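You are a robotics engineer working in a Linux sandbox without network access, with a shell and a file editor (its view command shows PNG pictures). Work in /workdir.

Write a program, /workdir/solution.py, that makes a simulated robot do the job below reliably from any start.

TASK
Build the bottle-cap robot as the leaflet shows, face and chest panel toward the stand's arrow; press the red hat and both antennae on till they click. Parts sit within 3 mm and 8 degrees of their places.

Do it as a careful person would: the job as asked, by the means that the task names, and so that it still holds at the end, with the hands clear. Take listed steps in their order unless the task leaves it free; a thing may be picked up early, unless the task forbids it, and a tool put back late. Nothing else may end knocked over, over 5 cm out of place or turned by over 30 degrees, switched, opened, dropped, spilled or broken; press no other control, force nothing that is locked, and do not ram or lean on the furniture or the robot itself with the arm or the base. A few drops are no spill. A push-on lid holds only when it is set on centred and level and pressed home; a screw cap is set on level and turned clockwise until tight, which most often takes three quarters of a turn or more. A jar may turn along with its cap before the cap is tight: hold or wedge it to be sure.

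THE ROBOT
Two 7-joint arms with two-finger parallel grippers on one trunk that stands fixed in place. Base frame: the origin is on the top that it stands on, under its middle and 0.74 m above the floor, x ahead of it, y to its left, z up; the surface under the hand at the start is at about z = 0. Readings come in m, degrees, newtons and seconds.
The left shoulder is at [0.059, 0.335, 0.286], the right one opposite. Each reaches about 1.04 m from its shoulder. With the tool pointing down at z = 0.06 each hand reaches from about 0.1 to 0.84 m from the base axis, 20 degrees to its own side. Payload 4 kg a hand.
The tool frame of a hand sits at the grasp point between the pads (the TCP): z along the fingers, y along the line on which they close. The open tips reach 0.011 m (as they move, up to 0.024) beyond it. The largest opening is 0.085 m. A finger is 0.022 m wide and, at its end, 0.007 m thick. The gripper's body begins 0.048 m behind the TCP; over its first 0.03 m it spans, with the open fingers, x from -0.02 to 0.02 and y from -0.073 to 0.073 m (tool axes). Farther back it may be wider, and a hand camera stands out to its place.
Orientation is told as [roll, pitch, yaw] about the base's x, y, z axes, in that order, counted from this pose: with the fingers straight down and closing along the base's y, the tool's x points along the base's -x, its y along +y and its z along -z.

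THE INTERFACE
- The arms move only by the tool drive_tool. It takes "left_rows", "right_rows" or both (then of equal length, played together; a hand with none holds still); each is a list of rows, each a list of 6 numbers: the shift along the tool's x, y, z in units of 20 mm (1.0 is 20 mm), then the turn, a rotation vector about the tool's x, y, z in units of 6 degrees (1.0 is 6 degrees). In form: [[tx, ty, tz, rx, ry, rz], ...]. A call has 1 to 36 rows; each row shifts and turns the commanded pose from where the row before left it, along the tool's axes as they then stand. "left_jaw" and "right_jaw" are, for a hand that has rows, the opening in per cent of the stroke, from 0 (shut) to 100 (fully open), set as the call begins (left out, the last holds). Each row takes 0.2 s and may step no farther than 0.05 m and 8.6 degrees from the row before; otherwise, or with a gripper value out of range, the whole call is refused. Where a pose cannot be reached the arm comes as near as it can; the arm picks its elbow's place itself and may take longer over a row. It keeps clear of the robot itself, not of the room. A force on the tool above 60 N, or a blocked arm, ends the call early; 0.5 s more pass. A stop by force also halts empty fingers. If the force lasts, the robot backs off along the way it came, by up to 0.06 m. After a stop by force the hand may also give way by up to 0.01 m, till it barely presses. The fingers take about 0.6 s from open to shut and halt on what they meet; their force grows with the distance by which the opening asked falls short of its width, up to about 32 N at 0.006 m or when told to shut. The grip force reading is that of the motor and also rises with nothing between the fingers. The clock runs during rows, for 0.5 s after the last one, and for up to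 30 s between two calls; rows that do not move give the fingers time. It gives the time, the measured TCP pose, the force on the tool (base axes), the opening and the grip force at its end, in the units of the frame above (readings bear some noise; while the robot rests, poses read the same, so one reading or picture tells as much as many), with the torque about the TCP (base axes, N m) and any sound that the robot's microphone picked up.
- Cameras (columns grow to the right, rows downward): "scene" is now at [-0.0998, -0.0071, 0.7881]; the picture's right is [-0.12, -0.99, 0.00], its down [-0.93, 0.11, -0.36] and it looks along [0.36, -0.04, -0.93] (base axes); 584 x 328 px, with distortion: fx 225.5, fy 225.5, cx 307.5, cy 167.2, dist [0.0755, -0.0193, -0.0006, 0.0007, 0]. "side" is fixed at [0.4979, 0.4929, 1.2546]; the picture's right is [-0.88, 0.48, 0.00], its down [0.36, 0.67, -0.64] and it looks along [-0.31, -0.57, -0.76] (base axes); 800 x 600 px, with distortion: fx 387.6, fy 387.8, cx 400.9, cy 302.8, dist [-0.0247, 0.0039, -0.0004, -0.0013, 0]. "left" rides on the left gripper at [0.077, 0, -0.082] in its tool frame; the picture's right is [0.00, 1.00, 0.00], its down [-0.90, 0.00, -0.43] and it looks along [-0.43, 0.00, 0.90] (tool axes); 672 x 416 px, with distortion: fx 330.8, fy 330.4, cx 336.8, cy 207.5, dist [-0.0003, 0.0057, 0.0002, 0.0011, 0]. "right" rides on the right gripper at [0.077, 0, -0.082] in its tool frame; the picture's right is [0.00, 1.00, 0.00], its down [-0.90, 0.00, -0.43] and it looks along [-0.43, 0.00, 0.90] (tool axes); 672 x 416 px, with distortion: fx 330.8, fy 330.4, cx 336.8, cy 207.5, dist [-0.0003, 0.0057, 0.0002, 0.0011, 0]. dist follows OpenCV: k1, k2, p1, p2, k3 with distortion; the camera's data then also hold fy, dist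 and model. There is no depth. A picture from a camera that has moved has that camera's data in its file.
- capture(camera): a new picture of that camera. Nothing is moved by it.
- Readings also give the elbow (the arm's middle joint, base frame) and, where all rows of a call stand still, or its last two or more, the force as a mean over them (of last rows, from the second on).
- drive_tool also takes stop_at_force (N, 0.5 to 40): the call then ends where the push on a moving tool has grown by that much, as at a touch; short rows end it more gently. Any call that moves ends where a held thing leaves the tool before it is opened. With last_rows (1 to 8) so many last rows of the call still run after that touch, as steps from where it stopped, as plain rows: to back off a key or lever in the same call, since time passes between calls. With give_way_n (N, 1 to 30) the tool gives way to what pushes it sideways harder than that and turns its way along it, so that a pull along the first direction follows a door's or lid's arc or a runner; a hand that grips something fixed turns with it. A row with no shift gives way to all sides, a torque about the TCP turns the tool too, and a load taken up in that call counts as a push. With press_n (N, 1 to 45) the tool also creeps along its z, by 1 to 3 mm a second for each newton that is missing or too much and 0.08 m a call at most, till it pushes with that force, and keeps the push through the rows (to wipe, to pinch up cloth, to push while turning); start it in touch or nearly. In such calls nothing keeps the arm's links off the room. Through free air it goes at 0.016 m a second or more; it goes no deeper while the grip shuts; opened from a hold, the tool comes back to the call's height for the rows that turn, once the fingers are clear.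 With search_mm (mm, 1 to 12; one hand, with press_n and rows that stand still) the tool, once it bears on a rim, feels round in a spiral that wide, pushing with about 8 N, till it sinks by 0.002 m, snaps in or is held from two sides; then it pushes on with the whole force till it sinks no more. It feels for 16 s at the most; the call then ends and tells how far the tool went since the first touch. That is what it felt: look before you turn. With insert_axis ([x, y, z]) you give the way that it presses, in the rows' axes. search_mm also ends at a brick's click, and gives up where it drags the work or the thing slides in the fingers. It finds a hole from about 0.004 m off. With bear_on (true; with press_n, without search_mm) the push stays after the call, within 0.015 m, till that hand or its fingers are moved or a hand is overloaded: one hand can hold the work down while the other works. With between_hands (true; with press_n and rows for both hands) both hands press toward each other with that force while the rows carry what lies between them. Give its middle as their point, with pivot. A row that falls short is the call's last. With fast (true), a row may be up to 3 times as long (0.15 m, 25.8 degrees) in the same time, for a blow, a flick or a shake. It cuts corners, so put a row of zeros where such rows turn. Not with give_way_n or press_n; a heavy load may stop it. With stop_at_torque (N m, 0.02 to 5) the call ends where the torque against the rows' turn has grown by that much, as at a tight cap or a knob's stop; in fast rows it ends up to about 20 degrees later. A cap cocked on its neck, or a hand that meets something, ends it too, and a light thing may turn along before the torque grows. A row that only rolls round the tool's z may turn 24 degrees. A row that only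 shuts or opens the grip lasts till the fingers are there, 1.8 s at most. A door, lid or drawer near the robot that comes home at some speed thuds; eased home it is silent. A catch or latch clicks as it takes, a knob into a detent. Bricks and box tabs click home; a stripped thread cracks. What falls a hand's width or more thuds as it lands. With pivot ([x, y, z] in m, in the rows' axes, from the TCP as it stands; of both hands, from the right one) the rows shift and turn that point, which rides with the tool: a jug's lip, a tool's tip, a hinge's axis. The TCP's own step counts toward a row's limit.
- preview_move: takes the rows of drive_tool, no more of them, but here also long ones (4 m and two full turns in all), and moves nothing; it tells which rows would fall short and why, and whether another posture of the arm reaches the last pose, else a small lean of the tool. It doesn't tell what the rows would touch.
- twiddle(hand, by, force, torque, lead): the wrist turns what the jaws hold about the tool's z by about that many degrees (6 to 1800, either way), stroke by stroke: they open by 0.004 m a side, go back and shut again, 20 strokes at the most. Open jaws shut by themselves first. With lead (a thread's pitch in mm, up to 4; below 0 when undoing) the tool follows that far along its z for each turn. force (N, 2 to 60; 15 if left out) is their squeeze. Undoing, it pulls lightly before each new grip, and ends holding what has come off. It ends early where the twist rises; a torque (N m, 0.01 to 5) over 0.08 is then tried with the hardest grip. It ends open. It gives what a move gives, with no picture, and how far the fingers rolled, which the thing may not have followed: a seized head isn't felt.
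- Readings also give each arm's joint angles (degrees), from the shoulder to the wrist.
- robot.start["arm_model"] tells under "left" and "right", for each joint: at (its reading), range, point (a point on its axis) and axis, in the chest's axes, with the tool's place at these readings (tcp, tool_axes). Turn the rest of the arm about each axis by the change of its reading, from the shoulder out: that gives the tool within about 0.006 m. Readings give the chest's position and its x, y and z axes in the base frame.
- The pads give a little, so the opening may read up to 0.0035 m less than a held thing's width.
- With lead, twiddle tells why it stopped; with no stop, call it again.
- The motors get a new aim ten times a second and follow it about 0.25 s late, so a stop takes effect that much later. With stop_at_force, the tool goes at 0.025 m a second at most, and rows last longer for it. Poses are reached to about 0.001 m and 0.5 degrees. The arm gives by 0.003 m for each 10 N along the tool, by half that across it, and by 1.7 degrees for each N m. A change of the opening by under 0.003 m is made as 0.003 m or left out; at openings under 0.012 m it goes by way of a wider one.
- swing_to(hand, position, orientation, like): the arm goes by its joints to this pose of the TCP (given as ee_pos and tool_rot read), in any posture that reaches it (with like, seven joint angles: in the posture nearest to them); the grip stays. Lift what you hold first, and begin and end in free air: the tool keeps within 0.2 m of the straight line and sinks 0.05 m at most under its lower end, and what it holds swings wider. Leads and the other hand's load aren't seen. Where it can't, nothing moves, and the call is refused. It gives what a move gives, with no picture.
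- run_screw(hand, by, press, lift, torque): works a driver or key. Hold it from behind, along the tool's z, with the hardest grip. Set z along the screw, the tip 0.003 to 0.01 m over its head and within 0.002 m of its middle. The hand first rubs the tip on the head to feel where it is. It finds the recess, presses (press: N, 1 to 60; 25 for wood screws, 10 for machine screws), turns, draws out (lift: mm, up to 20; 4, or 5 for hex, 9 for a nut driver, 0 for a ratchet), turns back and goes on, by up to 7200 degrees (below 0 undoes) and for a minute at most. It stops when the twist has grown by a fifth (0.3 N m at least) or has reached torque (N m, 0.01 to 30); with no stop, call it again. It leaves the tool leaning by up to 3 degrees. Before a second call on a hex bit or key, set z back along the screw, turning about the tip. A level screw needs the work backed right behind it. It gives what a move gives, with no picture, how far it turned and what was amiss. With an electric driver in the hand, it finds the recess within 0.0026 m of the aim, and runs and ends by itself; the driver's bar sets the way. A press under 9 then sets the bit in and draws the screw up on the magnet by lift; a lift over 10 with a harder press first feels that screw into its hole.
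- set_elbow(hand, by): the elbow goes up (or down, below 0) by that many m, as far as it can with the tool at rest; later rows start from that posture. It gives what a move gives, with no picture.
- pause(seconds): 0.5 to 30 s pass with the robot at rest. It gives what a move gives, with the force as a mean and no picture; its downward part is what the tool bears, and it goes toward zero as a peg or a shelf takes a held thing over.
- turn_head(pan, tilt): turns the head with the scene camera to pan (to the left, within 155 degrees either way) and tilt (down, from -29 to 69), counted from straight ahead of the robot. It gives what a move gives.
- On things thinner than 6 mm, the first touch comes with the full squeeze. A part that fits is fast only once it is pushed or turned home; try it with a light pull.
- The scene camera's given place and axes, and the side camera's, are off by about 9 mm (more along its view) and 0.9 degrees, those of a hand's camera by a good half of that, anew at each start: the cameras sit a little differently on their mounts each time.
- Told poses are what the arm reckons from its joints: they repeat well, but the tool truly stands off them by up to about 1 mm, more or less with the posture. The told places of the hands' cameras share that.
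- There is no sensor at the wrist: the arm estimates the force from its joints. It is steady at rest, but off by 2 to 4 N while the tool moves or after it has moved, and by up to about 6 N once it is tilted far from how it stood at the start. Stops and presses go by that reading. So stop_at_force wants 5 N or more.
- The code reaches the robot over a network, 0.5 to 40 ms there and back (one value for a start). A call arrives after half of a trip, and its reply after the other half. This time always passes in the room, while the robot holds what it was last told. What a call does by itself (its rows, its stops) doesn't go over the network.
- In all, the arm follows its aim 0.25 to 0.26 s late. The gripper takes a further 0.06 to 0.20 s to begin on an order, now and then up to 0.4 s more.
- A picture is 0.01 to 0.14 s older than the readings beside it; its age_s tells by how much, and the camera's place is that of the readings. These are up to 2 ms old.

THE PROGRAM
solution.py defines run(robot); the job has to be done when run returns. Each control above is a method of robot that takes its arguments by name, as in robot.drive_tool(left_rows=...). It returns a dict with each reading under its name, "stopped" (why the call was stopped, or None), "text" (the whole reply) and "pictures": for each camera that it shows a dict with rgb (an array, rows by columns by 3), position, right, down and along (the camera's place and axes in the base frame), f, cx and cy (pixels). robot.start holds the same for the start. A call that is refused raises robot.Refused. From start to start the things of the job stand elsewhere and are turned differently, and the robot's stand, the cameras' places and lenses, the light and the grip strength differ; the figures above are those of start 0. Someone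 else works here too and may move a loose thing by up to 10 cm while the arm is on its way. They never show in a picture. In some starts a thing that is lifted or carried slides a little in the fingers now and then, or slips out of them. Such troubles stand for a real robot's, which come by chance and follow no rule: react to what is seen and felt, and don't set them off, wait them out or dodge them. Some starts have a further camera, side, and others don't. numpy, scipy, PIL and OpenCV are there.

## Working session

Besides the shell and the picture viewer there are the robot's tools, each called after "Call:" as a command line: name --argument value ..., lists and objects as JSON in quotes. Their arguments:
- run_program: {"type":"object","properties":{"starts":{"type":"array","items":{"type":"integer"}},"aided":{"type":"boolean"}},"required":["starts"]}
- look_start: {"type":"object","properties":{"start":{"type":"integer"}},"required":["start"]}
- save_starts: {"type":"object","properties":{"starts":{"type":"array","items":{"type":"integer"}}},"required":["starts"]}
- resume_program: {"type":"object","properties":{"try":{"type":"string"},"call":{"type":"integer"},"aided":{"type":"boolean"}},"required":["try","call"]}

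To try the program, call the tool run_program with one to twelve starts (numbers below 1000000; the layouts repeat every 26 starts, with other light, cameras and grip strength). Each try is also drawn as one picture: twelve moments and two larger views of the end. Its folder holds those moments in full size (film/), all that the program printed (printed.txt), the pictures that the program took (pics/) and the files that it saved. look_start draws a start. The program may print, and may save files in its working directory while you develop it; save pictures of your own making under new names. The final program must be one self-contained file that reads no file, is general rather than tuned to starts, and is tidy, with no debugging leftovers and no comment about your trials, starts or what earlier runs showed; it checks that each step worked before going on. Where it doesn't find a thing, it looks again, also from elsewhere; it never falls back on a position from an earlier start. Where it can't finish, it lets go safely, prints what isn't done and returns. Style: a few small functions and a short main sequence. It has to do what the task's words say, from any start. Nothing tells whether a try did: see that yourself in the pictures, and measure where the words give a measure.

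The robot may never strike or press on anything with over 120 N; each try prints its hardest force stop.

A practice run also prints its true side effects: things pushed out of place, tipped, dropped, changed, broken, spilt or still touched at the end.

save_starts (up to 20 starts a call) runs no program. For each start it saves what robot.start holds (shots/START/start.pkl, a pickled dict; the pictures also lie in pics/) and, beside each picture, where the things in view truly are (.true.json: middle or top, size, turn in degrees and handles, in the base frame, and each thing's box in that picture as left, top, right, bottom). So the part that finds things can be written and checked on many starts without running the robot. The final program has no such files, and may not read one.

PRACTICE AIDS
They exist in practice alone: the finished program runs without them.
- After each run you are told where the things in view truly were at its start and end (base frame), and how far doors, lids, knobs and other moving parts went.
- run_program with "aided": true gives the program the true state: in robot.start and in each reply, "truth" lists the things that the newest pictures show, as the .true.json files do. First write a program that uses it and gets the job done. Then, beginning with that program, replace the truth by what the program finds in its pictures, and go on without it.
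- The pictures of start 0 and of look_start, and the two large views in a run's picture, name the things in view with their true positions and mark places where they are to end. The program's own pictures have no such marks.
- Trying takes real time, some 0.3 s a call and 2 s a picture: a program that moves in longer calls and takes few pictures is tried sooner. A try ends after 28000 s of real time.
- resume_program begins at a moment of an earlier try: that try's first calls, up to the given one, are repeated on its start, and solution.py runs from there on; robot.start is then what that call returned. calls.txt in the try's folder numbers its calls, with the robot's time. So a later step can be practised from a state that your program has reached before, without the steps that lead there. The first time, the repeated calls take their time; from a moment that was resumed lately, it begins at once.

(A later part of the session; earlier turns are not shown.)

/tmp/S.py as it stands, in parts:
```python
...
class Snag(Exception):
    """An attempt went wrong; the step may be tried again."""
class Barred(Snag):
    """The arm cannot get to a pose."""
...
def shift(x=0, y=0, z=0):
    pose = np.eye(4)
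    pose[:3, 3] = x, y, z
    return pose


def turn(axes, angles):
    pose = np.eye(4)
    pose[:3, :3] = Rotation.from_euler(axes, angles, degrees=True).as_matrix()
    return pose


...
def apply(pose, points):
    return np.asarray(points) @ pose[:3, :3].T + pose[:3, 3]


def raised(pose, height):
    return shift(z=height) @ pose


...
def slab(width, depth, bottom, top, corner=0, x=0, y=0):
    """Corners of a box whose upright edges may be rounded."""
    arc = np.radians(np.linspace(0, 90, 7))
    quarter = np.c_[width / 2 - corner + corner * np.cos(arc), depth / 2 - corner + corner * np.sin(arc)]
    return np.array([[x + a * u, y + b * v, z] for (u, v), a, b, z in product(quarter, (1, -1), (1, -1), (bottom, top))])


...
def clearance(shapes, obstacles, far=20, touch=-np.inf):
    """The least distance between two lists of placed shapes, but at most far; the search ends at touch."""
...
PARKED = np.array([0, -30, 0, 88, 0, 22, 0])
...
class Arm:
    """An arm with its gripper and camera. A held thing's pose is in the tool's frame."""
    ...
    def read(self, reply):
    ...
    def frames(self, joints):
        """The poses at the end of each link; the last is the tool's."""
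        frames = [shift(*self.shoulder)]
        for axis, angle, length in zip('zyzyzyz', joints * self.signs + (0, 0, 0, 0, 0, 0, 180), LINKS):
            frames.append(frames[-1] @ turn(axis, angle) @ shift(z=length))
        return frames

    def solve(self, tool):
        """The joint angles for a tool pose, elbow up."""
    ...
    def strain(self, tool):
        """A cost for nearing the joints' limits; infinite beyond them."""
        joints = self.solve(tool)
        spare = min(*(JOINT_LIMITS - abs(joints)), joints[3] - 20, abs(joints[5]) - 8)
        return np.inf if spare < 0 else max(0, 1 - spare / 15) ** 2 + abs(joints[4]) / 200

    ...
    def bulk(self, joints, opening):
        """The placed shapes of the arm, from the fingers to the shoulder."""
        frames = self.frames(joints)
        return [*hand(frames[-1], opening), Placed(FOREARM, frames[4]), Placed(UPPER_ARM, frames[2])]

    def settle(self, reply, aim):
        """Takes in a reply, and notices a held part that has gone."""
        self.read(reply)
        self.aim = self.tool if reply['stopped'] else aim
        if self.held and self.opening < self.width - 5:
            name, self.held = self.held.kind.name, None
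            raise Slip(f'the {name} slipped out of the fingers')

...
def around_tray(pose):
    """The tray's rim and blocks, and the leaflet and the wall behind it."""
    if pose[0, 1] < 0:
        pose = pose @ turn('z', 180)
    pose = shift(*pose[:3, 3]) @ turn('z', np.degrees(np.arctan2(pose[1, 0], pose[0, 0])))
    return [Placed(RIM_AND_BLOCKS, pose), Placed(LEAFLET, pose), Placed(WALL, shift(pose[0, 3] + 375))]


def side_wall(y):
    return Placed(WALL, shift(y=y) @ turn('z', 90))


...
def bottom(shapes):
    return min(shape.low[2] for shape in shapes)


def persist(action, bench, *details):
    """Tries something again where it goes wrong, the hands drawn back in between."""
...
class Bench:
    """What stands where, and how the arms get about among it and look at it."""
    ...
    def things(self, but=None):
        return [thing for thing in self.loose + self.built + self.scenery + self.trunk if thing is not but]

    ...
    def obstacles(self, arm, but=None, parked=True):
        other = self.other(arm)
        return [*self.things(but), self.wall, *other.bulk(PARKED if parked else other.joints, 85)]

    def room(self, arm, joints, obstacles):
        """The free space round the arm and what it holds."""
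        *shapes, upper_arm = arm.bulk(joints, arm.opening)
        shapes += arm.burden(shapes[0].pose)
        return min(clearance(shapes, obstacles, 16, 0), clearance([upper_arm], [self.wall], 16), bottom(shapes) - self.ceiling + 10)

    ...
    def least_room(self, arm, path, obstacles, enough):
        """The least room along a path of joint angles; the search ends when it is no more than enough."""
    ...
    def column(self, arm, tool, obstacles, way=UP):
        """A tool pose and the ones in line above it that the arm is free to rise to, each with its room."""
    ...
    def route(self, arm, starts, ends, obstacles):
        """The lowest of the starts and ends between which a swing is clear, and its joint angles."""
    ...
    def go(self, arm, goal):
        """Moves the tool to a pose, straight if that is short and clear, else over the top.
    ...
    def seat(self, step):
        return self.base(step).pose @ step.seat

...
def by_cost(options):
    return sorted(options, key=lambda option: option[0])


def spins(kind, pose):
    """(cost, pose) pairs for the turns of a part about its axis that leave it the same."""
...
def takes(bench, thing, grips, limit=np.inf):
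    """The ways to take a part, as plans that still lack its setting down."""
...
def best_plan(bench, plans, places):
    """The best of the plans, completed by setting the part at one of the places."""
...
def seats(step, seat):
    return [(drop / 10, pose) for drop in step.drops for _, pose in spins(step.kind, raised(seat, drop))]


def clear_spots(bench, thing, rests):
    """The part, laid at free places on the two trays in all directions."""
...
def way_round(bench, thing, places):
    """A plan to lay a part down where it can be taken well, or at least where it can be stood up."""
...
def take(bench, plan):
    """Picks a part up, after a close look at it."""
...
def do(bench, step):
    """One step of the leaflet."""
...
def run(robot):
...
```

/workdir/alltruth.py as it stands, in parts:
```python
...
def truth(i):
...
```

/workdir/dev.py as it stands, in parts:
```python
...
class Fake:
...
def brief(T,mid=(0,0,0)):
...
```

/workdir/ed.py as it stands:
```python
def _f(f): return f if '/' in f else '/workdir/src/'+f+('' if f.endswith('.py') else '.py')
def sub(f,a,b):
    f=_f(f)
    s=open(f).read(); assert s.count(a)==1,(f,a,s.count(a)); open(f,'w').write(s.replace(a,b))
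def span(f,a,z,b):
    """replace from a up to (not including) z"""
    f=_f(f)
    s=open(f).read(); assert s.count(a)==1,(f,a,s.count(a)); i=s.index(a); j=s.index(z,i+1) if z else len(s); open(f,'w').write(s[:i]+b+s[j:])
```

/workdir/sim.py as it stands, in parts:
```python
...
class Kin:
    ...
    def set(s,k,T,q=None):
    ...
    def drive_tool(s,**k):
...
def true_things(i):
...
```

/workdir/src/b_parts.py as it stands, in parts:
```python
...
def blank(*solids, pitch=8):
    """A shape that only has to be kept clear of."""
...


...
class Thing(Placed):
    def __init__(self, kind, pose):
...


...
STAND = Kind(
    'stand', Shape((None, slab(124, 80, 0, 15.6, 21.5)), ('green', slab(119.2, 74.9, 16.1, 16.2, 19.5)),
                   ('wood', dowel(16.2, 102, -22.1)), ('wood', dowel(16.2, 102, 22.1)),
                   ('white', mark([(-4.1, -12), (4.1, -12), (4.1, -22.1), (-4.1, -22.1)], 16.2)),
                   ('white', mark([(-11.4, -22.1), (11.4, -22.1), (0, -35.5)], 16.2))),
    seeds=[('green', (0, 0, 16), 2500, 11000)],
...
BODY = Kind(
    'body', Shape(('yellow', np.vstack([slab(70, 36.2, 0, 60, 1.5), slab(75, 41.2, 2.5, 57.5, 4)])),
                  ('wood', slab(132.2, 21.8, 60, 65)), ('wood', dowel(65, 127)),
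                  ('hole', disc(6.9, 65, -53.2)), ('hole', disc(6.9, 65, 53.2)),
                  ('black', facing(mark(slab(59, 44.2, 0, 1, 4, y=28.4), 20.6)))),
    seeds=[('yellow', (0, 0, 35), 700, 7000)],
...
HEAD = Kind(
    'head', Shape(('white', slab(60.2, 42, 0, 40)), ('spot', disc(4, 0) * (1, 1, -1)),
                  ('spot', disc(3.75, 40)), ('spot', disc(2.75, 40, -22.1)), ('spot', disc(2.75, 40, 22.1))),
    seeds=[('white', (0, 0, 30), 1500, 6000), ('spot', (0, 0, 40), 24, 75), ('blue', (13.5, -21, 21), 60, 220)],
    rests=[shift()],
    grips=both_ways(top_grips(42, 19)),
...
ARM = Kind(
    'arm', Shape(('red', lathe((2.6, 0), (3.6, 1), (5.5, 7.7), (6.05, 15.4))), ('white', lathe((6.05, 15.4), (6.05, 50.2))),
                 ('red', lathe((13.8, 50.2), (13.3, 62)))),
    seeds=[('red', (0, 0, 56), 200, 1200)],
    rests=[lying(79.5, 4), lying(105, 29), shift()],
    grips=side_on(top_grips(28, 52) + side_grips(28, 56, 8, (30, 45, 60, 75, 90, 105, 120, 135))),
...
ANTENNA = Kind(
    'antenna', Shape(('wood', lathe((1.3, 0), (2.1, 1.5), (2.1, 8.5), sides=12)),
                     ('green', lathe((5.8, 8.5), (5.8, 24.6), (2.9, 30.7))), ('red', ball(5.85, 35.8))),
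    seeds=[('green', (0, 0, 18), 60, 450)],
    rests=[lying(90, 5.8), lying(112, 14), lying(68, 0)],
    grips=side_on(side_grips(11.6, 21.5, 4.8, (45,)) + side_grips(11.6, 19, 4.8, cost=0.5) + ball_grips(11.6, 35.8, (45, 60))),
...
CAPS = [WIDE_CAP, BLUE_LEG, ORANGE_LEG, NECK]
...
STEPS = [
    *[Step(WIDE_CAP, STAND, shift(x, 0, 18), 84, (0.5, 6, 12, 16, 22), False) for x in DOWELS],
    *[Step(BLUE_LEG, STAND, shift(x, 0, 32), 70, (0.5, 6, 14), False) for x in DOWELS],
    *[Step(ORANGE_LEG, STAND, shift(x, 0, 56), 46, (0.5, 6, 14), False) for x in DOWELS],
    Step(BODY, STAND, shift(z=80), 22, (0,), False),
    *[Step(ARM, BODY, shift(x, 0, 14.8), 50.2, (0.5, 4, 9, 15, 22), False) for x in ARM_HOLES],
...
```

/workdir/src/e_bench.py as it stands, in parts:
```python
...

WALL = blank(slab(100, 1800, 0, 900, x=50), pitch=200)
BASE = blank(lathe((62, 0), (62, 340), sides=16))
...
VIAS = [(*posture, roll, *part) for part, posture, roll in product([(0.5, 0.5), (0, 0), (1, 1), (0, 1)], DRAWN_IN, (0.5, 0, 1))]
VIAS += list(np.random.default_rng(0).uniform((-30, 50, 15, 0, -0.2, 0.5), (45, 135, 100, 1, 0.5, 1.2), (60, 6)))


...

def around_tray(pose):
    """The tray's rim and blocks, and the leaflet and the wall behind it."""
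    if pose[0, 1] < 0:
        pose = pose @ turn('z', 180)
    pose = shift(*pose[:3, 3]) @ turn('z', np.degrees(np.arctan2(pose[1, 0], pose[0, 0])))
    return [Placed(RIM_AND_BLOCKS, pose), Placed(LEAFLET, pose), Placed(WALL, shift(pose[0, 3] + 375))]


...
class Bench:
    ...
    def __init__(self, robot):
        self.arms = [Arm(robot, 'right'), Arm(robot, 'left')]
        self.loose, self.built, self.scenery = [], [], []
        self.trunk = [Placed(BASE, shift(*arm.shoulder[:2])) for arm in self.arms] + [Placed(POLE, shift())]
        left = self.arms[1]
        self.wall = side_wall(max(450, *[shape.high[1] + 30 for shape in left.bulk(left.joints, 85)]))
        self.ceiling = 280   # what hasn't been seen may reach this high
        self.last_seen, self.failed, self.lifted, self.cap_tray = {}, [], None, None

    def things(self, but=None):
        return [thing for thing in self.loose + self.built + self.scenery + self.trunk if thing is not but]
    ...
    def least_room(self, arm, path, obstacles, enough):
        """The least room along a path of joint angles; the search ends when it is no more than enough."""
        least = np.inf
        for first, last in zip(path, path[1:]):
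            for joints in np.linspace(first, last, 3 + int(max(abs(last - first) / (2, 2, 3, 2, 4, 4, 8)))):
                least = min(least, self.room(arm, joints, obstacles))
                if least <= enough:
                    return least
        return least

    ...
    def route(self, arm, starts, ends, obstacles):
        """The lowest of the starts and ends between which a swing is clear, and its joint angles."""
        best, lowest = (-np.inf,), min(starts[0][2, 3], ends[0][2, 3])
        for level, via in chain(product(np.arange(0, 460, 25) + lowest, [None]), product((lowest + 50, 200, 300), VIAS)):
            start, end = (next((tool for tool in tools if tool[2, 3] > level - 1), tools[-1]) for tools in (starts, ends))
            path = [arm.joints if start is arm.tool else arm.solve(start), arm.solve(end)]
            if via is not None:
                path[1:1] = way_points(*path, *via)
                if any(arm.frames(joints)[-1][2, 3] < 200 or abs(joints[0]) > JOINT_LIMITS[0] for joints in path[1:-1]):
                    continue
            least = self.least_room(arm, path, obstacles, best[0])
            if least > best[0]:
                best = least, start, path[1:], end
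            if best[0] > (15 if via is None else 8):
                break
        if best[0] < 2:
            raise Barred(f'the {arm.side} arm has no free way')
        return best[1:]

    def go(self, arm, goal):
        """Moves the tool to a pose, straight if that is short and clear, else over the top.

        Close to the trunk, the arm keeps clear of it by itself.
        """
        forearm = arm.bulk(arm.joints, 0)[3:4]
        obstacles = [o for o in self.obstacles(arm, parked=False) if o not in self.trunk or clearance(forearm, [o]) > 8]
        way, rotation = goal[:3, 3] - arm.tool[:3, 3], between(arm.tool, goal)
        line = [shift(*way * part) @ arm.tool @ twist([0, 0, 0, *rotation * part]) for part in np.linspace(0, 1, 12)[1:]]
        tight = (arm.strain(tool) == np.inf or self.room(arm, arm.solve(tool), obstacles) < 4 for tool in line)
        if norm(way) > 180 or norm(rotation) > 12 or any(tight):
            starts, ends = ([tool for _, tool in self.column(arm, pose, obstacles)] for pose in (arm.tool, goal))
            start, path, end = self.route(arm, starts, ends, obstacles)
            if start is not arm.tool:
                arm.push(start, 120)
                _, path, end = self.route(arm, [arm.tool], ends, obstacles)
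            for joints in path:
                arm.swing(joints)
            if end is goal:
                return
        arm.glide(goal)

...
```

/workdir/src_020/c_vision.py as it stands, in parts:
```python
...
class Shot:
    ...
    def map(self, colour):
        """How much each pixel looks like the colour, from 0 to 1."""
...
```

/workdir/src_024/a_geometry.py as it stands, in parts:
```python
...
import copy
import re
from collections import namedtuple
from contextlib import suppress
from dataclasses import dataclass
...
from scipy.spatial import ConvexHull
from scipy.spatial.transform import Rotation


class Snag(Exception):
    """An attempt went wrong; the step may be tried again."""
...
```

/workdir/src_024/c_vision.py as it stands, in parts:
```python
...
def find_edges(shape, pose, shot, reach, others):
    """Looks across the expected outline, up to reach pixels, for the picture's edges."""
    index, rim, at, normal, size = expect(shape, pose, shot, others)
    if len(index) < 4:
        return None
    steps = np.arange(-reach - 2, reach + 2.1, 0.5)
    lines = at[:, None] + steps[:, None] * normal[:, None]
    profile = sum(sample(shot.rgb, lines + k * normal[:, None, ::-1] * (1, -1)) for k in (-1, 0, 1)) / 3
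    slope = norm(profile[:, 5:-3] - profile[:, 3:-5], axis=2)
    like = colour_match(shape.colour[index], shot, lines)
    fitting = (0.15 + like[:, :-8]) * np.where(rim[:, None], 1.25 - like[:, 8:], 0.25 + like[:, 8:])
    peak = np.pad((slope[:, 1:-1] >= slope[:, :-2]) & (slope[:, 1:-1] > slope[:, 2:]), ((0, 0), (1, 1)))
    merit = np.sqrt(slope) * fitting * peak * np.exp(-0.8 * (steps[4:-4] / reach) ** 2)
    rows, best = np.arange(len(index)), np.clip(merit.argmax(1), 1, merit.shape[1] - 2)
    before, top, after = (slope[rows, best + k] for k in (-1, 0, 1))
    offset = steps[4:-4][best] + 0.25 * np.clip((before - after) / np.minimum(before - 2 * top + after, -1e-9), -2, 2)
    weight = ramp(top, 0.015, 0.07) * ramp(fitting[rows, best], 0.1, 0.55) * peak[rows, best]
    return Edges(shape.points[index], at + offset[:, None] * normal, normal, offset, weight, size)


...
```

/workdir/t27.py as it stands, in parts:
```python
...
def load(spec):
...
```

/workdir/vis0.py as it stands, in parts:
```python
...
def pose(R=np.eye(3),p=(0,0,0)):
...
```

```bash
cd /workdir && cat runs/024_start46/pics/700_left.json; echo; cat > t47.py <<'EOF'
from dev import *
def tools(run,last):
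    no=int(run.split('start')[-1]); st=pickle.load(open('shots/%d/start.pkl'%(no%26),'rb')); b=Bench(Fake(st)); arms={a.side:a for a in b.arms}
    def cam(j):
        T=shift(*1000*np.array(j['position'])); T[:3,:3]=Rotation.from_matrix(np.c_[j['right'],j['down'],j['along']]).as_matrix(); return T
    out=[]
    for f in sorted(glob.glob('runs/%s/pics/*.json'%run))[-last:]:
        side=f.split('_')[-1][:-5]; a=arms[side]; T=cam(json.load(open(f)))@inv(a.mount); out.append((f[-14:],a,T))
    return b,out
if __name__=='__main__':
    b,out=tools(sys.argv[1],int(sys.argv[2]))
    for f,a,T in out: print(f,T[:3,3].round(0),'z',T[:3,2].round(2),'q',a.solve(T).round(0),'strain %.1f'%a.strain(T))
EOF
python3 t47.py 024_start46 9; python3 t47.py 024_start55 62
```

```text
{"position": [0.279, -0.0466, 0.2682], "right": [-0.9886, -0.1511, 0.0005], "down": [-0.0651, 0.4233, -0.9036], "along": [0.1364, -0.8933, -0.4284], "f": 330.8, "cx": 336.8, "cy": 207.5, "fy": 330.4, "dist": [-0.0003, 0.0057, 0.0002, 0.0011, 0], "model": "radial", "age_s": 0.084}
638_right.json [ 205. -488.   62.] z [-0.44  0.14 -0.88] q [-36.  35.  -0. 125.  11.  47.   8.] strain 0.1
/659_left.json [242. -30.  79.] z [-0. -0. -1.] q [  63.   32.    0.  113.   -0.   35. -108.] strain 0.0
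/662_left.json [193.  20.  79.] z [-0. -0. -1.] q [  67.   26.    0.  125.   -0.   29. -111.] strain 0.0
/665_left.json [253.  30.  54.] z [-0. -0. -1.] q [  57.   31.    0.  123.   -0.   26. -102.] strain 0.0
/678_left.json [ 311. -128.  222.] z [ 0.16 -0.99  0.  ] q [  37.   56.    0.  142.   45. -103.   12.] strain 1.1
/681_left.json [ 341. -122.  232.] z [ 0.16 -0.99  0.  ] q [ 32.  53.   0. 138.  49. -97.   8.] strain 0.7
/684_left.json [ 331. -150.  232.] z [ 0.16 -0.99  0.01] q [ 38.  53.   0. 137.  43. -98.   6.] strain 0.6
/696_left.json [ 330. -147.  226.] z [ 0.16 -0.99  0.  ] q [ 38.  54.   0. 137.  44. -98.   7.] strain 0.6
/700_left.json [ 291. -128.  191.] z [ 0.15 -0.99  0.  ] q [  40.   64.    0.  142.   45. -109.   18.] strain 1.1
566_right.json [ 247. -257.  288.] z [-0. -0. -1.] q [ 21. -13.  -0. 121.   0.  72.  13.] strain 0.0
569_right.json [ 207. -199.  287.] z [-0. -0. -1.] q [ 42. -14.  -0. 122.  -0.  72.  -7.] strain 0.0
572_right.json [ 268. -200.  263.] z [-0.01 -0.   -1.  ] q [ 32.  -5.  -0. 120.  -0.  66.   3.] strain 0.0
580_right.json [ 270. -198.  262.] z [-0. -0. -1.] q [ 32.  -5.  -0. 120.   0.  65.   2.] strain 0.0
583_right.json [ 248. -255.  288.] z [-0. -0. -1.] q [ 22. -13.  -0. 121.   0.  72.  12.] strain 0.0
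588_right.json [ 210. -533.   81.] z [-0. -0. -1.] q [-53.  19.  -0. 140.   0.  21.  53.] strain 0.6
591_right.json [ 261. -464.   81.] z [-0. -0. -1.] q [-34.  18.  -0. 141.   0.  20.  33.] strain 0.8
594_right.json [ 260. -499.   56.] z [-0. -0. -1.] q [-40.  25.  -0. 140.   0.  16.  39.] strain 0.6
604_right.json [ 233. -246.  272.] z [ 0.  0. -1.] q [ 26. -14.  -0. 125.  -0.  69.  -7.] strain 0.0
607_right.json [ 211. -180.  272.] z [ 0. -0. -1.] q [ 45. -11.  -0. 123.   0.  68. -26.] strain 0.0
610_right.json [ 269. -197.  247.] z [ 0. -0. -1.] q [ 33.  -4.  -0. 122.   0.  62. -14.] strain 0.0
621_right.json [ 269. -197.  248.] z [ 0.01  0.   -1.  ] q [ 33.  -4.  -0. 122.   0.  61. -14.] strain 0.0
624_right.json [ 232. -245.  273.] z [ 0.01  0.   -1.  ] q [ 26. -14.  -0. 125.   0.  69.  -7.] strain 0.0
637_right.json [ 269. -197.  268.] z [ 0. -0. -1.] q [  33.   -5.   -0.  119.    0.   66. -104.] strain 0.0
640_right.json [ 219. -161.  292.] z [ 0. -0. -1.] q [  47.   -9.   -0.  118.    0.   71. -118.] strain 0.0
646_right.json [ 238. -586.  102.] z [-0.44  0.19 -0.88] q [-45.  37.  -0. 105.  11.  65.  14.] strain 0.1
649_right.json [ 266. -521.  102.] z [-0.44  0.19 -0.88] q [-36.  35.  -0. 110.   7.  63.   8.] strain 0.0
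652_right.json [ 281. -566.   57.] z [-0.44  0.19 -0.88] q [-39.  43.  -0. 103.   9.  61.  10.] strain 0.0
662_right.json [ 252. -500.   76.] z [ 0.02 -0.01 -1.  ] q [-42.  20.  -0. 140.  -1.  19. -71.] strain 0.7
665_right.json [ 316. -528.   78.] z [ 0.02 -0.01 -1.  ] q [-38.  25.  -0. 128.  -0.  26. -76.] strain 0.0
668_right.json [ 264. -560.   53.] z [ 0.02 -0.01 -1.  ] q [-49.  28.  -0. 133.  -1.  19. -64.] strain 0.1
674_right.json [ 214. -571.   95.] z [-0.27  0.11 -0.96] q [-49.  28.  -0. 120.  11.  48.  19.] strain 0.1
677_right.json [ 240. -507.   95.] z [-0.27  0.11 -0.96] q [-38.  26.  -0. 125.   7.  46.  11.] strain 0.0
680_right.json [ 265. -554.   57.] z [-0.27  0.11 -0.96] q [-42.  35.  -0. 117.   8.  44.  13.] strain 0.0
687_right.json [ 320. -420.  223.] z [ 0. -0. -1.] q [-19.   2.  -0. 122.   0.  56.  31.] strain 0.0
690_right.json [ 285. -495.  223.] z [-0. -0. -1.] q [-36.   2.  -0. 121.   0.  56. -32.] strain 0.0
693_right.json [ 205. -474.  223.] z [-0. -0. -1.] q [ -45.   -8.   -0.  131.    0.   57. -104.] strain 0.0
698_right.json [ 194. -548.   74.] z [ 0.02 -0.01 -1.  ] q [-59.  20.  -0. 140.  -2.  18.  19.] strain 0.7
701_right.json [ 240. -496.   73.] z [ 0.02 -0.01 -1.  ] q [-43.  20.  -0. 142.  -0.  17.   2.] strain 0.9
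704_right.json [ 255. -556.   50.] z [ 0.02 -0.01 -1.  ] q [-50.  28.  -0. 134.  -1.  17.   9.] strain 0.2
722_right.json [320.  61.  54.] z [-0.7   0.   -0.71] q [ 39.  63.  -0.  67. -27.  88. 150.] strain 0.1
726_right.json [319.  -8.  53.] z [-0.7   0.   -0.71] q [ 34.  59.  -0.  78. -24.  83. 157.] strain 0.2
729_right.json [267.  27.  56.] z [-0.7   0.   -0.71] q [ 40.  57.  -0.  83. -28.  79. 155.] strain 0.1
/742_left.json [301.   8. 218.] z [ 0.   -0.01 -1.  ] q [ 53.  18.   0. 102.  -0.  59. -34.] strain 0.0
/745_left.json [234. -34. 218.] z [ 0. -0. -1.] q [ 64.  18.   0. 102.   0.  60.  34.] strain 0.0
/748_left.json [181.  26. 218.] z [ 0. -0. -1.] q [ 68.   9.   0. 115.  -0.  56. 110.] strain 0.0
/751_left.json [320.   3. 215.] z [-0. -0. -1.] q [ 51.  20.   0. 100.  -0.  60. -34.] strain 0.0
/754_left.json [254. -41. 215.] z [ 0.  0. -1.] q [ 63.  20.   0. 100.   0.  60.  34.] strain 0.0
/757_left.json [199.  16. 215.] z [ 0. -0. -1.] q [ 66.  11.   0. 113.  -0.  56. 111.] strain 0.0
/761_left.json [157. -19. 215.] z [ 0. -0. -1.] q [ 75.  14.   0. 109.   0.  57. -34.] strain 0.0
/766_left.json [ 79. -33. 215.] z [-0.  0. -1.] q [ 87.  14.   0. 109.  -0.  58.  34.] strain 0.0
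/771_left.json [104.  22. 224.] z [-0.24  0.09 -0.97] q [ 71.  13.   0. 110. -12.  67. 136.] strain 0.1
/774_left.json [321. 185. 215.] z [-0. -0. -1.] q [ 29.   6.   0. 119.  -0.  55. -32.] strain 0.0
/777_left.json [275. 121. 215.] z [ 0.  0. -1.] q [ 44.   6.   0. 119.   0.  55.  32.] strain 0.0
/780_left.json [204. 155. 215.] z [ 0. -0. -1.] q [ 50.  -4.   0. 129.  -0.  55. 106.] strain 0.0
788_right.json [ 299. -372.   67.] z [-0.25 -0.16 -0.95] q [   1.   29.   -0.  130.   15.   37. -162.] strain 0.5
791_right.json [ 336. -432.   67.] z [-0.25 -0.16 -0.95] q [  -9.   31.   -0.  122.   17.   41. -154.] strain 0.1
794_right.json [ 270. -430.   58.] z [-0.25 -0.16 -0.95] q [ -10.   29.   -0.  135.   22.   32. -159.] strain 0.3
808_right.json [ 252. -482.   94.] z [-0.24 -0.13 -0.96] q [-23.  22.  -0. 134.  21.  37.  34.] strain 0.2
811_right.json [ 217. -421.   94.] z [-0.24 -0.13 -0.96] q [-12.  18.  -0. 142.  19.  33.  25.] strain 1.0
814_right.json [ 272. -431.   57.] z [-0.24 -0.13 -0.96] q [-12.  28.  -0. 135.  21.  30.  22.] strain 0.3
820_right.json [ 312. -387.   83.] z [-0.24 -0.04 -0.97] q [  -8.   26.   -0.  127.    7.   41. -167.] strain 0.9
823_right.json [ 324. -455.   69.] z [-0.24 -0.04 -0.97] q [ -18.   30.   -0.  123.   10.   40. -160.] strain 0.3
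826_right.json [ 264. -430.   57.] z [-0.24 -0.04 -0.97] q [ -17.   28.   -0.  135.   13.   30. -164.] strain 0.6
844_right.json [320.  63.  52.] z [-0.71  0.   -0.71] q [ 39.  64.  -0.  66. -27.  88. 151.] strain 0.1
847_right.json [320.  -8.  52.] z [-0.71  0.   -0.71] q [ 34.  59.  -0.  78. -24.  83. 157.] strain 0.2
850_right.json [267.  27.  55.] z [-0.71  0.   -0.71] q [ 40.  57.  -0.  83. -28.  79. 155.] strain 0.2
860_right.json [ 273. -184.  310.] z [ 0.54 -0.46 -0.71] q [ 81.   4.  -0. 120.  37.  85.  45.] strain 0.2
863_right.json [ 227. -236.  310.] z [ 0.54 -0.46 -0.71] q [ 90.  -3.  -0. 128.  33.  89.  39.] strain 0.2
866_right.json [ 237. -197.  258.] z [ 0.53 -0.47 -0.71] q [ 87.   8.  -0. 128.  34.  78.  35.] strain 0.2
877_right.json [ 234. -195.  252.] z [ 0.52 -0.47 -0.71] q [ 88.   9.  -0. 128.  34.  78.  35.] strain 0.2
880_right.json [ 271. -179.  304.] z [ 0.52 -0.47 -0.71] q [ 81.   6.  -0. 119.  37.  85.  46.] strain 0.2
```

```bash
cd /workdir
cat > t48.py <<'EOF'
"""reproduce 46 and 55"""
from sim import *
import warnings; warnings.simplefilter('ignore')
def setup(i,stand,nbuilt):
    K=Kin(i); b=Bench(K); th=true_things(i); tr=[t for t in th if t.kind is BODY]
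    b.built=[Thing(STAND,stand)]; b.ceiling=14
    b.scenery=around_tray(tr[0].pose@shift(61.5,-49,-tr[0].pose[2,3])); b.wall=side_wall(450); b.cap_tray=np.array([250,80.])
    for s in STEPS[:nbuilt]: b.built.append(Thing(s.kind,b.seat(s)))
    for a in b.arms: a.read(K.set(a.side,a.frames(PARKED)[-1],PARKED)); a.aim=a.tool
    return K,b
def show(arm,path):
    for q in path: print('    ',q.round(0),arm.frames(q)[-1][:3,3].round(0))
if __name__=='__main__':
    K,b=setup(20,shift(347,-187)@turn('z',129),13); a=b.arms[1]; q=np.array([40,64,0,142,45,-109,18.])
    a.read(K.set('left',a.frames(q)[-1],q)); a.aim=a.tool; a.opening=25; K.r['left_opening']=.025
    ob=b.obstacles(a); print('room',b.room(a,q,ob),[round(r) for r,_ in b.column(a,a.tool,ob)])
    sw=Arm.swing; Arm.swing=lambda s,e,*k:(show(s,[e]),sw(s,e,*k))
    t=time.time()
    try: b.go(a,a.frames(PARKED)[-1]); print('46 ok')
    except Snag as e: print('46',e)
    print(time.time()-t)
    K,b=setup(3,shift(269,-199)@turn('z',35),13); 
    for yaw in (-77,103):
        th=Thing(ANTENNA,shift(-55,183)@turn('z',yaw)@shift(-20.8)@ANTENNA.rests[0]); b.loose=[th]
        places=seats(STEPS[13],b.seat(STEPS[13])); t=time.time()
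        plan=best_plan(b,takes(b,th,ANTENNA.grips),places); det=way_round(b,th,places); print(plan.cost,det.cost,time.time()-t)
        p=by_cost([plan,det])[0]
        if p.cost<np.inf:
            a=p.arm; print(a.side,a.solve(p.take.tool).round(0),p.take.tool[:3,2].round(2)); ob=b.obstacles(a)
            print([round(r) for r,_ in b.column(a,raised(p.take.tool,25),ob)]); t=time.time()
            try: b.go(a,raised(p.take.tool,25)); print('55 ok'); b.go(a,a.frames(PARKED)[-1])
            except Snag as e: print('55',e)
            print(time.time()-t)
EOF
OMP_NUM_THREADS=1 python3 t48.py
```

```text
room 16 [16, 16]
46 the left arm has no free way
1.5302624702453613
inf 8.350106062330244 2.1026201248168945
left [139.  33.   0. 143.  22.  19.   6.] [ 0.25  0.06 -0.97]
[16, 16, 16, 16, 16, 16, 16, 16, 16, 16, 16, 16, 16, 16, 16, 16, 14, 10, 6, 4]
55 the left arm has no free way
4.612173318862915
inf 8.67661212251168 2.4221391677856445
left [139.  33.   0. 143.  22.  19.   6.] [ 0.25  0.06 -0.97]
[16, 16, 16, 16, 16, 16, 16, 16, 16, 16, 16, 16, 16, 16, 16, 16, 14, 10, 6, 4]
55 the left arm has no free way
4.768612861633301
```

```bash
cd /workdir && python3 - <<'EOF'
from ed import *
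sub('e_bench','''VIAS += list(np.random.default_rng(0).uniform((-30, 50, 15, 0, -0.2, 0.5), (45, 135, 100, 1, 0.5, 1.2), (60, 6)))
''','''ROAMING = np.array([(-160, -40, 0, 30, -110, -105, -160), (160, 70, 0, 138, 110, 105, 160)])   # joint angles for a search
STRIDE = np.array([2, 2, 3, 2, 4, 4, 8])   # turns of the joints that move the hand about equally far
''')
sub('e_bench','abs(last - first) / (2, 2, 3, 2, 4, 4, 8)','abs(last - first) / STRIDE')
span('e_bench','''        if best[0] < 2:
            raise Barred''','    def go(self','''        found = best[0] <= 8 and self.roam(arm, starts, ends, obstacles)
        if not found and best[0] < 2:
            raise Barred(f'the {arm.side} arm has no free way')
        return found or best[1:]

    def roam(self, arm, starts, ends, obstacles):
        """A route from two trees of random swings, high above the table, that grow till they meet; or None."""
        def free(first, last):
            return self.least_room(arm, [first, last], obstacles, 9) > 9

        def nearest(tree, joints):
            return min(tree, key=lambda branch: norm((branch[-1] - joints) / STRIDE))
        trees = [[[tool, arm.joints if tool is arm.tool else arm.solve(tool)] for tool in tools] for tools in (starts, ends)]
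        trees = [[branch for branch in tree if self.room(arm, branch[-1], obstacles) > 9] for tree in trees]
        for count, aim in enumerate(self.random.uniform(*ROAMING, (1500 * all(trees), 7))):
            branch = nearest(trees[count % 2], aim)
            new = branch[-1] + (aim - branch[-1]) * min(1, 15 / norm((aim - branch[-1]) / STRIDE))
            *shapes, upper_arm = arm.bulk(new, 85)
            if bottom(shapes) > 130 and clearance(shapes[:2], [upper_arm]) > 10 and free(branch[-1], new):
                trees[count % 2].append([*branch, new])
                mate = nearest(trees[1 - count % 2], new)
                if free(new, mate[-1]):
                    start, *path, end = [*branch, new, *mate[::-1]][::-1 if count % 2 else 1]
                    return start, shortened(path, free), end

''')
sub('e_bench','''def around_tray(pose):''','''def shortened(path, free):
    """The rest of a path after its first point, without the points that a free swing can leave out."""
    if len(path) == 1:
        return []
    ahead = next(index for index in range(len(path) - 1, 0, -1) if index == 1 or free(path[0], path[index]))
    return [path[ahead], *shortened(path[ahead:], free)]


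def around_tray(pose):''')
sub('e_bench','''        self.last_seen, self.failed, self.lifted, self.cap_tray = {}, [], None, None
''','''        self.last_seen, self.failed, self.lifted, self.cap_tray = {}, [], None, None
        self.random = np.random.default_rng(0)
''')
EOF
OMP_NUM_THREADS=1 python3 t48.py
```

```text
room 16 [16, 16]
     [ 14.  52.   0. 139.  25. -96.  14.] [563.  74. 209.]
     [ 34.  -0.   0. 105.  18.  -5.  18.] [555. -21. 576.]
     [ -4. -12.   0.  77. -34.  32. -49.] [554. 269. 818.]
     [ -0. -30.   0.  88.   0.  22.  -0.] [421. 330. 870.]
46 ok
2.251830577850342
inf 8.350106062330244 2.012493848800659
left [139.  33.   0. 143.  22.  19.   6.] [ 0.25  0.06 -0.97]
[16, 16, 16, 16, 16, 16, 16, 16, 16, 16, 16, 16, 16, 16, 16, 16, 14, 10, 6, 4]
     [ 33.   1.   0.  49. -15. -34.  10.] [ 363.  184. 1204.]
     [131.  -3.   0.  51. -74.  46.  10.] [-376.  154. 1010.]
     [146.   8.   0.  64. -72.  38.  89.] [-547.  140.  817.]
     [139.  -6.   0. 115.   7.  85.  26.] [-52. 184. 306.]
55 ok
     [148.   1.   0.  73. -37.  31.  67.] [-497.   88.  742.]
     [140.   2.   0.  51. -24.  -4.  76.] [-317.   -1. 1095.]
     [111.  -1.   0.  51.  -9. -12.  80.] [ -83.  -66. 1154.]
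     [33. -0.  0. 68. -5. 25.  1.] [555.  -6. 812.]
     [ -0. -30.   0.  88.   0.  22.  -0.] [421. 330. 870.]
14.504276037216187
inf 8.67661212251168 2.3571395874023438
left [139.  33.   0. 143.  22.  19.   6.] [ 0.25  0.06 -0.97]
[16, 16, 16, 16, 16, 16, 16, 16, 16, 16, 16, 16, 16, 16, 16, 16, 14, 10, 6, 4]
     [-38. -22.   0.  56. -30. -16. -49.] [ 128.  436. 1224.]
     [-68. -17.   0.  52.  -2.  32.  10.] [ 193.  644. 1071.]
     [119.   3.   0.  42.  -6.  20.   5.] [-210. -128. 1053.]
     [145.   3.   0.  42.  16.  26.  49.] [-359.  -11. 1026.]
     [144.  -3.   0.  95. -18.  50.  41.] [-373.  102.  461.]
     [139.  -6.   0. 115.   7.  85.  26.] [-52. 184. 306.]
55 ok
     [141.  -1.   0.  62. -41.   7. -84.] [-388.   -0.  975.]
     [126.  -3.   0.  49. -40.  11.   2.] [-237.  -17. 1104.]
     [ 18.  -0.   0.  61. -29.  35.   1.] [574.  72. 844.]
     [ -0. -30.   0.  88.   0.  22.  -0.] [421. 330. 870.]
7.900933027267456
```

```bash
cd /workdir && python3 - <<'EOF'
from ed import *
sub('e_bench','WALL = blank(slab(100, 1800, 0, 900, x=50), pitch=200)','WALL = blank(slab(400, 2400, 0, 1500, x=200), pitch=400)')
sub('a_geometry','import re\n','import re\nimport warnings\n')
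sub('a_geometry','''from scipy.spatial.transform import Rotation
''','''from scipy.spatial.transform import Rotation

warnings.filterwarnings('ignore', 'Gimbal lock')   # the angles still give the right pose
''')
EOF
cat > t49.py <<'EOF'
"""a part dropped anywhere on the table, kinematics only: t49.py seed ..."""
from t48 import *
import multiprocessing as mp, traceback, itertools
def job(seed):
    rng=np.random.default_rng(seed); i=int(rng.integers(26)); out=[]
    th=true_things(i); st=[t for t in th if t.kind is STAND]
    if not st or not [t for t in th if t.kind is BODY]: return '%d skip'%seed
    n=int(rng.choice([12,13,13,12,11,8,7,9,1,5])); K,b=setup(i,st[0].pose,n); step=STEPS[n]; kind=step.kind
    b.cap_tray=np.mean([t.middle[:2] for t in th if t.kind in CAPS],axis=0); b.wall=side_wall(max([450]+[t.middle[1]+190 for t in th]))
    for _ in range(999):
        rest=kind.rests[0] if kind in (ANTENNA,ARM) else kind.rests[rng.integers(2)]
        c=(b.scenery[0].middle[:2]*(w:=rng.random())+(1-w)*b.cap_tray)+rng.normal(0,130,2)
        t=Thing(kind,shift(*c)@turn('z',rng.uniform(0,360))@shift(*-apply(rest,kind.shape.middle)[:2])@rest)
        if clearance([t],b.things()+[b.wall])>0 and -90<c[0]<b.scenery[0].middle[0]+250 and c[1]>-690: break
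    if abs(apply(inv(b.scenery[0].pose),t.middle)[:2]/(149,104)).max()<1: t=Thing(kind,raised(t.pose,4))
    b.loose=[t]; b.missing=lambda k:0
    S.Arm.look=lambda s:0; S.Bench.locate=lambda s,sh:[STAND,BODY,HEAD]; S.as_held=lambda a,s:a.held; S.in_place=lambda *a:True
    S.look_closely=lambda b,t,s:t; S.Bench.review=lambda *a:0; S.press=lambda arm,f:setattr(arm,'clicked',f>30)
    def jaws(s,o):
        if o: s.held=None
        s.settle(K.drive_tool(**{s.side+'_rows':[],s.side+'_jaw':(o or getattr(s,'w',0))/.85}),s.aim)
    S.Arm.jaws=jaws; take0,drag0,lay0,roam0=S.take,S.drag,S.lay_down,Bench.roam
    def take(b,plan): plan.arm.w=plan.grip.width; take0(b,plan); plan.arm.w=0
    S.take=take; S.drag=lambda b,*t:(out.append('drag'),drag0(b,*t)); S.lay_down=lambda b,*t:(out.append('lay'),lay0(b,*t))
    def roam(*a): r=roam0(*a); out.append('roam %s'%bool(r)); return r
    Bench.roam=roam
    def init(e,*a): out.append('SNAG %s'%a[0]); Exception.__init__(e,*a)
    S.Snag.__init__=init; t0=time.time()
    try: S.do(b,step); S.persist(S.withdraw,b)
    except S.Lost as e: out.append('LOST %s'%e)
    except Exception: out.append(traceback.format_exc())
    return '%d L%d %s %s tray %s cpu=%.0f '%(seed,i,kind.name,t.middle.round(0),b.scenery[0].middle[:2].round(0),time.time()-t0)+'; '.join(k+(' x%d'%n if n>1 else '') for k,g in itertools.groupby(out) for n in [len(list(g))])
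if __name__=='__main__':
    with mp.Pool(2,maxtasksperchild=1) as p:
        for r in p.imap(job,[int(a) for a in sys.argv[1:]]): print(r,flush=True)
EOF
export OMP_NUM_THREADS=1; python3 t48.py | grep -v '^   '; timeout 540 python3 t49.py $(seq 1 120) > /tmp/a.txt; wc -l /tmp/a.txt; grep -E "roam|SNAG|LOST|Trace|drag" /tmp/a.txt | cut -c1-220
```

```text
room 16 [16, 16]
46 ok
2.250098466873169
inf 8.350106062330244 1.972135066986084
left [139.  33.   0. 143.  22.  19.   6.] [ 0.25  0.06 -0.97]
[16, 16, 16, 16, 16, 16, 16, 16, 16, 16, 16, 16, 16, 16, 16, 16, 14, 10, 6, 4]
55 ok
13.947207689285278
inf 8.67661212251168 2.352588415145874
left [139.  33.   0. 143.  22.  19.   6.] [ 0.25  0.06 -0.97]
[16, 16, 16, 16, 16, 16, 16, 16, 16, 16, 16, 16, 16, 16, 16, 16, 14, 10, 6, 4]
55 ok
7.337488889694214
72 /tmp/a.txt
2 L21 antenna [ 218. -388.   10.] tray [ 283. -464.] cpu=4 drag; LOST the antenna lies where the fingers cannot get at it
3 L21 antenna [ 325. -110.    6.] tray [ 283. -464.] cpu=10 drag; LOST the antenna lies where the fingers cannot get at it
9 L10 wide cap [ 368. -112.   19.] tray [ 291. -486.] cpu=18 drag x2
12 L15 antenna [150. 372.   6.] tray [ 283. -264.] cpu=29 roam False; lay
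13 L23 wide cap [ 244. -265.   19.] tray [ 283. -464.] cpu=8 drag
14 L3 wide cap [295. 390.  19.] tray [ 283. -464.] cpu=108 drag x2; roam True x8; drag x2; roam True x6; drag x2; roam True x6; drag x2; roam True x6; drag x2; roam True x6; LOST the wide cap does not come to lie well
18 L23 antenna [ 360. -449.   10.] tray [ 283. -464.] cpu=9 drag; lay
25 L13 antenna [209.  -7.   6.] tray [ 283. -264.] cpu=7 drag; LOST the antenna lies where the fingers cannot get at it
26 L22 hat [469. 230.   9.] tray [ 283. -464.] cpu=99 drag x10; LOST the hat does not come to lie well
33 L22 hat [359. -90.   9.] tray [ 283. -464.] cpu=100 drag x10; LOST the hat does not come to lie well
42 L2 neck cap [ 451. -593.   15.] tray [ 333. -414.] cpu=34 drag x6
55 L25 wide cap [ 125. -198.   19.] tray [ 283. -464.] cpu=84 drag x10; LOST the wide cap does not come to lie well
58 L13 antenna [   8. -380.    6.] tray [ 283. -264.] cpu=5 drag; LOST the antenna lies where the fingers cannot get at it
61 L10 antenna [ 212. -494.   10.] tray [ 291. -486.] cpu=29 drag; lay
67 L20 hat [220. -17.   9.] tray [ 283. -464.] cpu=111 drag x10; LOST the hat does not come to lie well
68 L12 hat [258. -90.   9.] tray [ 285. -478.] cpu=107 drag x10; LOST the hat does not come to lie well
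72 L24 wide cap [ 50. -24.  19.] tray [ 283. -264.] cpu=30 drag x3
```

```bash
cd /workdir && python3 - <<'EOF'
s=open('t49.py').read()
a=s.index("def job(seed):"); b=s.index("    S.Arm.look=")
head=s[a:b].replace("def job(seed):","def scene(seed):").replace("; out=[]","").replace("return '%d skip'%seed","return None")+"    return i,K,b,step,t\n"
s=s[:a]+head+"def job(seed):\n    sc=scene(seed); out=[]\n    if not sc: return '%d skip'%seed\n    i,K,b,step,t=sc; kind=step.kind\n"+s[b:]
open('t49.py','w').write(s)
EOF
cat > t50.py <<'EOF'
from t49 import *
for seed in map(int,sys.argv[1:]):
    i,K,b,step,t=scene(seed); k=t.kind; print('==',seed,k.name,brief(t.pose,k.shape.middle),'stand',brief(b.built[0].pose),'low %.1f'%t.low[2],'clear %.1f'%clearance([t],b.things(t),60))
    pl=by_cost(takes(b,t,[*k.grips,*k.rescues])); allg=[*k.grips,*k.rescues]
    print('  takes',[(p.arm.side[0],[g is p.grip for g in allg].index(True),round(p.cost,1),'tool z in part',p.grip.pose[:3,2].round(1).tolist()) for p in pl[:10]],len(pl))
    stops=list(clear_spots(b,t,k.rests[:1])); print('  stops',len(stops))
    for p in pl[:12]: print('    ',sum(best_plan(b,[p],spins(k,raised(s.pose,1))).cost<np.inf for s in stops[::4]),end='')
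    print()
EOF
OMP_NUM_THREADS=1 python3 t50.py 26 33 67 68 55 14 2 3 25 58 | cut -c1-420; grep -c "hat" /tmp/a.txt; grep -E "hat|cap|leg" /tmp/a.txt | cut -c1-100 | awk '{print $3,$4,$5,$6,$7,$8,$NF}' | tr '\n' ';'
```

```text
== 26 hat [469.4 229.6   9.3] yaw -162.6 tilt 100.0 stand [ 263.  -214.     0.2] yaw 35.0 tilt 0.0 low -0.1 clear 60.0
  takes [('l', 54, np.float64(3.3), 'tool z in part', [1.0, 0.0, -0.0]), ('l', 56, np.float64(3.7), 'tool z in part', [1.0, 0.0, -0.0]), ('r', 54, np.float64(3.8), 'tool z in part', [1.0, 0.0, -0.0]), ('l', 58, np.float64(3.8), 'tool z in part', [1.0, 0.0, -0.0]), ('l', 55, np.float64(4.0), 'tool z in part', [1.0, 0.0, 0.0]), ('l', 46, np.float64(4.1), 'tool z in part', [1.0, -0.0, -0.0]), ('l', 24, np.float64(4.2), 
  stops 80
     0     0     0     0     0     0     0     0     0     0     0     0
== 33 hat [359.2 -89.5   9.3] yaw -174.2 tilt 100.0 stand [ 263.  -214.     0.2] yaw 35.0 tilt 0.0 low -0.1 clear 37.6
  takes [('r', 54, np.float64(3.5), 'tool z in part', [1.0, 0.0, -0.0]), ('r', 58, np.float64(3.9), 'tool z in part', [1.0, 0.0, -0.0]), ('r', 56, np.float64(4.1), 'tool z in part', [1.0, 0.0, -0.0]), ('l', 44, np.float64(4.1), 'tool z in part', [1.0, -0.0, -0.3]), ('l', 22, np.float64(4.1), 'tool z in part', [1.0, -0.0, -0.3]), ('r', 48, np.float64(4.1), 'tool z in part', [1.0, -0.0, 0.3]), ('r', 26, np.float64(4.1)
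  stops 80
     0     0     0     0     0     0     0     0     0     0     0     0
== 67 hat [220.1 -17.3   9.3] yaw 155.3 tilt 100.0 stand [ 345.  -185.     0.2] yaw 129.0 tilt 0.0 low -0.1 clear 60.0
  takes [('r', 54, np.float64(2.9), 'tool z in part', [1.0, 0.0, -0.0]), ('r', 58, np.float64(3.4), 'tool z in part', [1.0, 0.0, -0.0]), ('r', 56, np.float64(3.4), 'tool z in part', [1.0, 0.0, -0.0]), ('r', 44, np.float64(3.6), 'tool z in part', [1.0, -0.0, -0.3]), ('r', 22, np.float64(3.6), 'tool z in part', [1.0, -0.0, -0.3]), ('r', 46, np.float64(3.8), 'tool z in part', [1.0, -0.0, -0.0]), ('r', 24, np.float64(3.8
  stops 80
     0     0     0     0     0     0     0     0     0     0     0     0
== 68 hat [257.7 -90.3   9.3] yaw -110.6 tilt 100.0 stand [ 317.  -212.     0.2] yaw 115.0 tilt 0.0 low -0.1 clear 60.0
  takes [('l', 54, np.float64(4.5), 'tool z in part', [1.0, 0.0, -0.0]), ('r', 27, np.float64(4.5), 'tool z in part', [1.0, 0.0, 0.3]), ('r', 49, np.float64(4.5), 'tool z in part', [1.0, 0.0, 0.3]), ('l', 47, np.float64(4.6), 'tool z in part', [1.0, 0.0, -0.0]), ('l', 25, np.float64(4.6), 'tool z in part', [1.0, 0.0, -0.0]), ('l', 44, np.float64(4.9), 'tool z in part', [1.0, -0.0, -0.3]), ('l', 49, np.float64(4.9), '
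  stops 80
     0     0     0     0     0     0     0     0     0     0     0     0
== 55 wide cap [ 124.6 -198.2   19. ] yaw 176.8 tilt 90.0 stand [ 310.  -187.     0.2] yaw -51.0 tilt 0.0 low -0.1 clear 60.0
  takes [('l', 16, np.float64(4.6), 'tool z in part', [1.0, -0.0, 0.3]), ('r', 22, np.float64(4.9), 'tool z in part', [1.0, 0.0, -0.0]), ('l', 22, np.float64(5.0), 'tool z in part', [1.0, 0.0, -0.0]), ('l', 23, np.float64(5.1), 'tool z in part', [1.0, 0.0, 0.0]), ('l', 14, np.float64(5.2), 'tool z in part', [1.0, -0.0, -0.0]), ('l', 18, np.float64(5.2), 'tool z in part', [0.9, -0.0, 0.5]), ('l', 17, np.float64(5.3), 
  stops 80
     0     0     0     0     0     0     0     0     0     0     0     0
== 14 wide cap [294.8 389.6  19. ] yaw 143.6 tilt 90.0 stand [ 269.  -198.     0.2] yaw 35.0 tilt 0.0 low -0.1 clear 60.0
  takes [('l', 17, np.float64(4.7), 'tool z in part', [1.0, 0.0, 0.3]), ('l', 19, np.float64(5.1), 'tool z in part', [0.9, 0.0, 0.5]), ('l', 18, np.float64(5.4), 'tool z in part', [0.9, -0.0, 0.5]), ('l', 21, np.float64(5.6), 'tool z in part', [0.7, 0.0, 0.7]), ('l', 20, np.float64(5.8), 'tool z in part', [0.7, -0.0, 0.7]), ('r', 23, np.float64(6.0), 'tool z in part', [1.0, 0.0, 0.0]), ('r', 22, np.float64(6.1), 'too
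  stops 80
     0     0     0     0     0     0     0     0     0     0     0     0
== 2 antenna [ 217.8 -388.5    9.8] yaw -144.0 tilt 90.0 stand [ 345.  -184.     0.2] yaw -76.0 tilt 0.0 low 4.0 clear 1.8
  takes [] 0
  stops 80

== 3 antenna [ 324.8 -110.3    5.8] yaw 33.9 tilt 90.0 stand [ 345.  -184.     0.2] yaw -76.0 tilt 0.0 low -0.0 clear 4.7
  takes [] 0
  stops 80

== 25 antenna [208.8  -6.7   5.8] yaw 0.7 tilt 90.0 stand [213.   46.    0.2] yaw -19.0 tilt 0.0 low -0.0 clear 0.3
  takes [] 0
  stops 80

== 58 antenna [   7.9 -379.6    5.8] yaw -55.5 tilt 90.0 stand [213.   46.    0.2] yaw -19.0 tilt 0.0 low -0.0 clear 3.6
  takes [] 0
  stops 80

6
orange leg piece [ 370. -672. cpu=1;wide cap [323. -47. 7.] tray cpu=1;wide cap [ 368. -112. 19.] x2;orange leg piece [ 313. -405. cpu=0;wide cap [ 244. -265. 19.] drag;wide cap [295. 390. 19.] tray True;wide cap [ 161. -417. 7.] cpu=1;hat [188. 220. 9.] tray [ cpu=1;neck cap [145. 14. 15.] tray cpu=1;hat [469. 230. 9.] tray [ we;wide cap [189. -53. 7.] tray cpu=1;orange leg piece [150. 9. 12.] cpu=0;hat [359. -90. 9.] tray [ w;neck cap [332. 161. 15.] tray cpu=1;hat [ 302. -286. 9.] tray cpu=1;neck cap [284. 259. 15.] tray cpu=0;orange leg piece [376. -98. 15.] cpu=1;neck cap [ 451. -593. 15.] x6;orange leg piece [374. -14. 12.] cpu=1;neck cap [249. -17. 15.] tray cpu=1;neck cap [90. -6. 15.] tray cpu=1;orange leg piece [419. -94. 15.] cpu=1;wide cap [ 125. -198. 19.] c;neck cap [ 272. -380. 10.] cpu=1;orange leg piece [361. 428. 15.] cpu=1;orange leg piece [129. 72. 12.] cpu=0;hat [220. -17. 9.] tray [ w;hat [258. -90. 9.] tray [ w;wide cap [ 50. -24. 19.] x3;
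```

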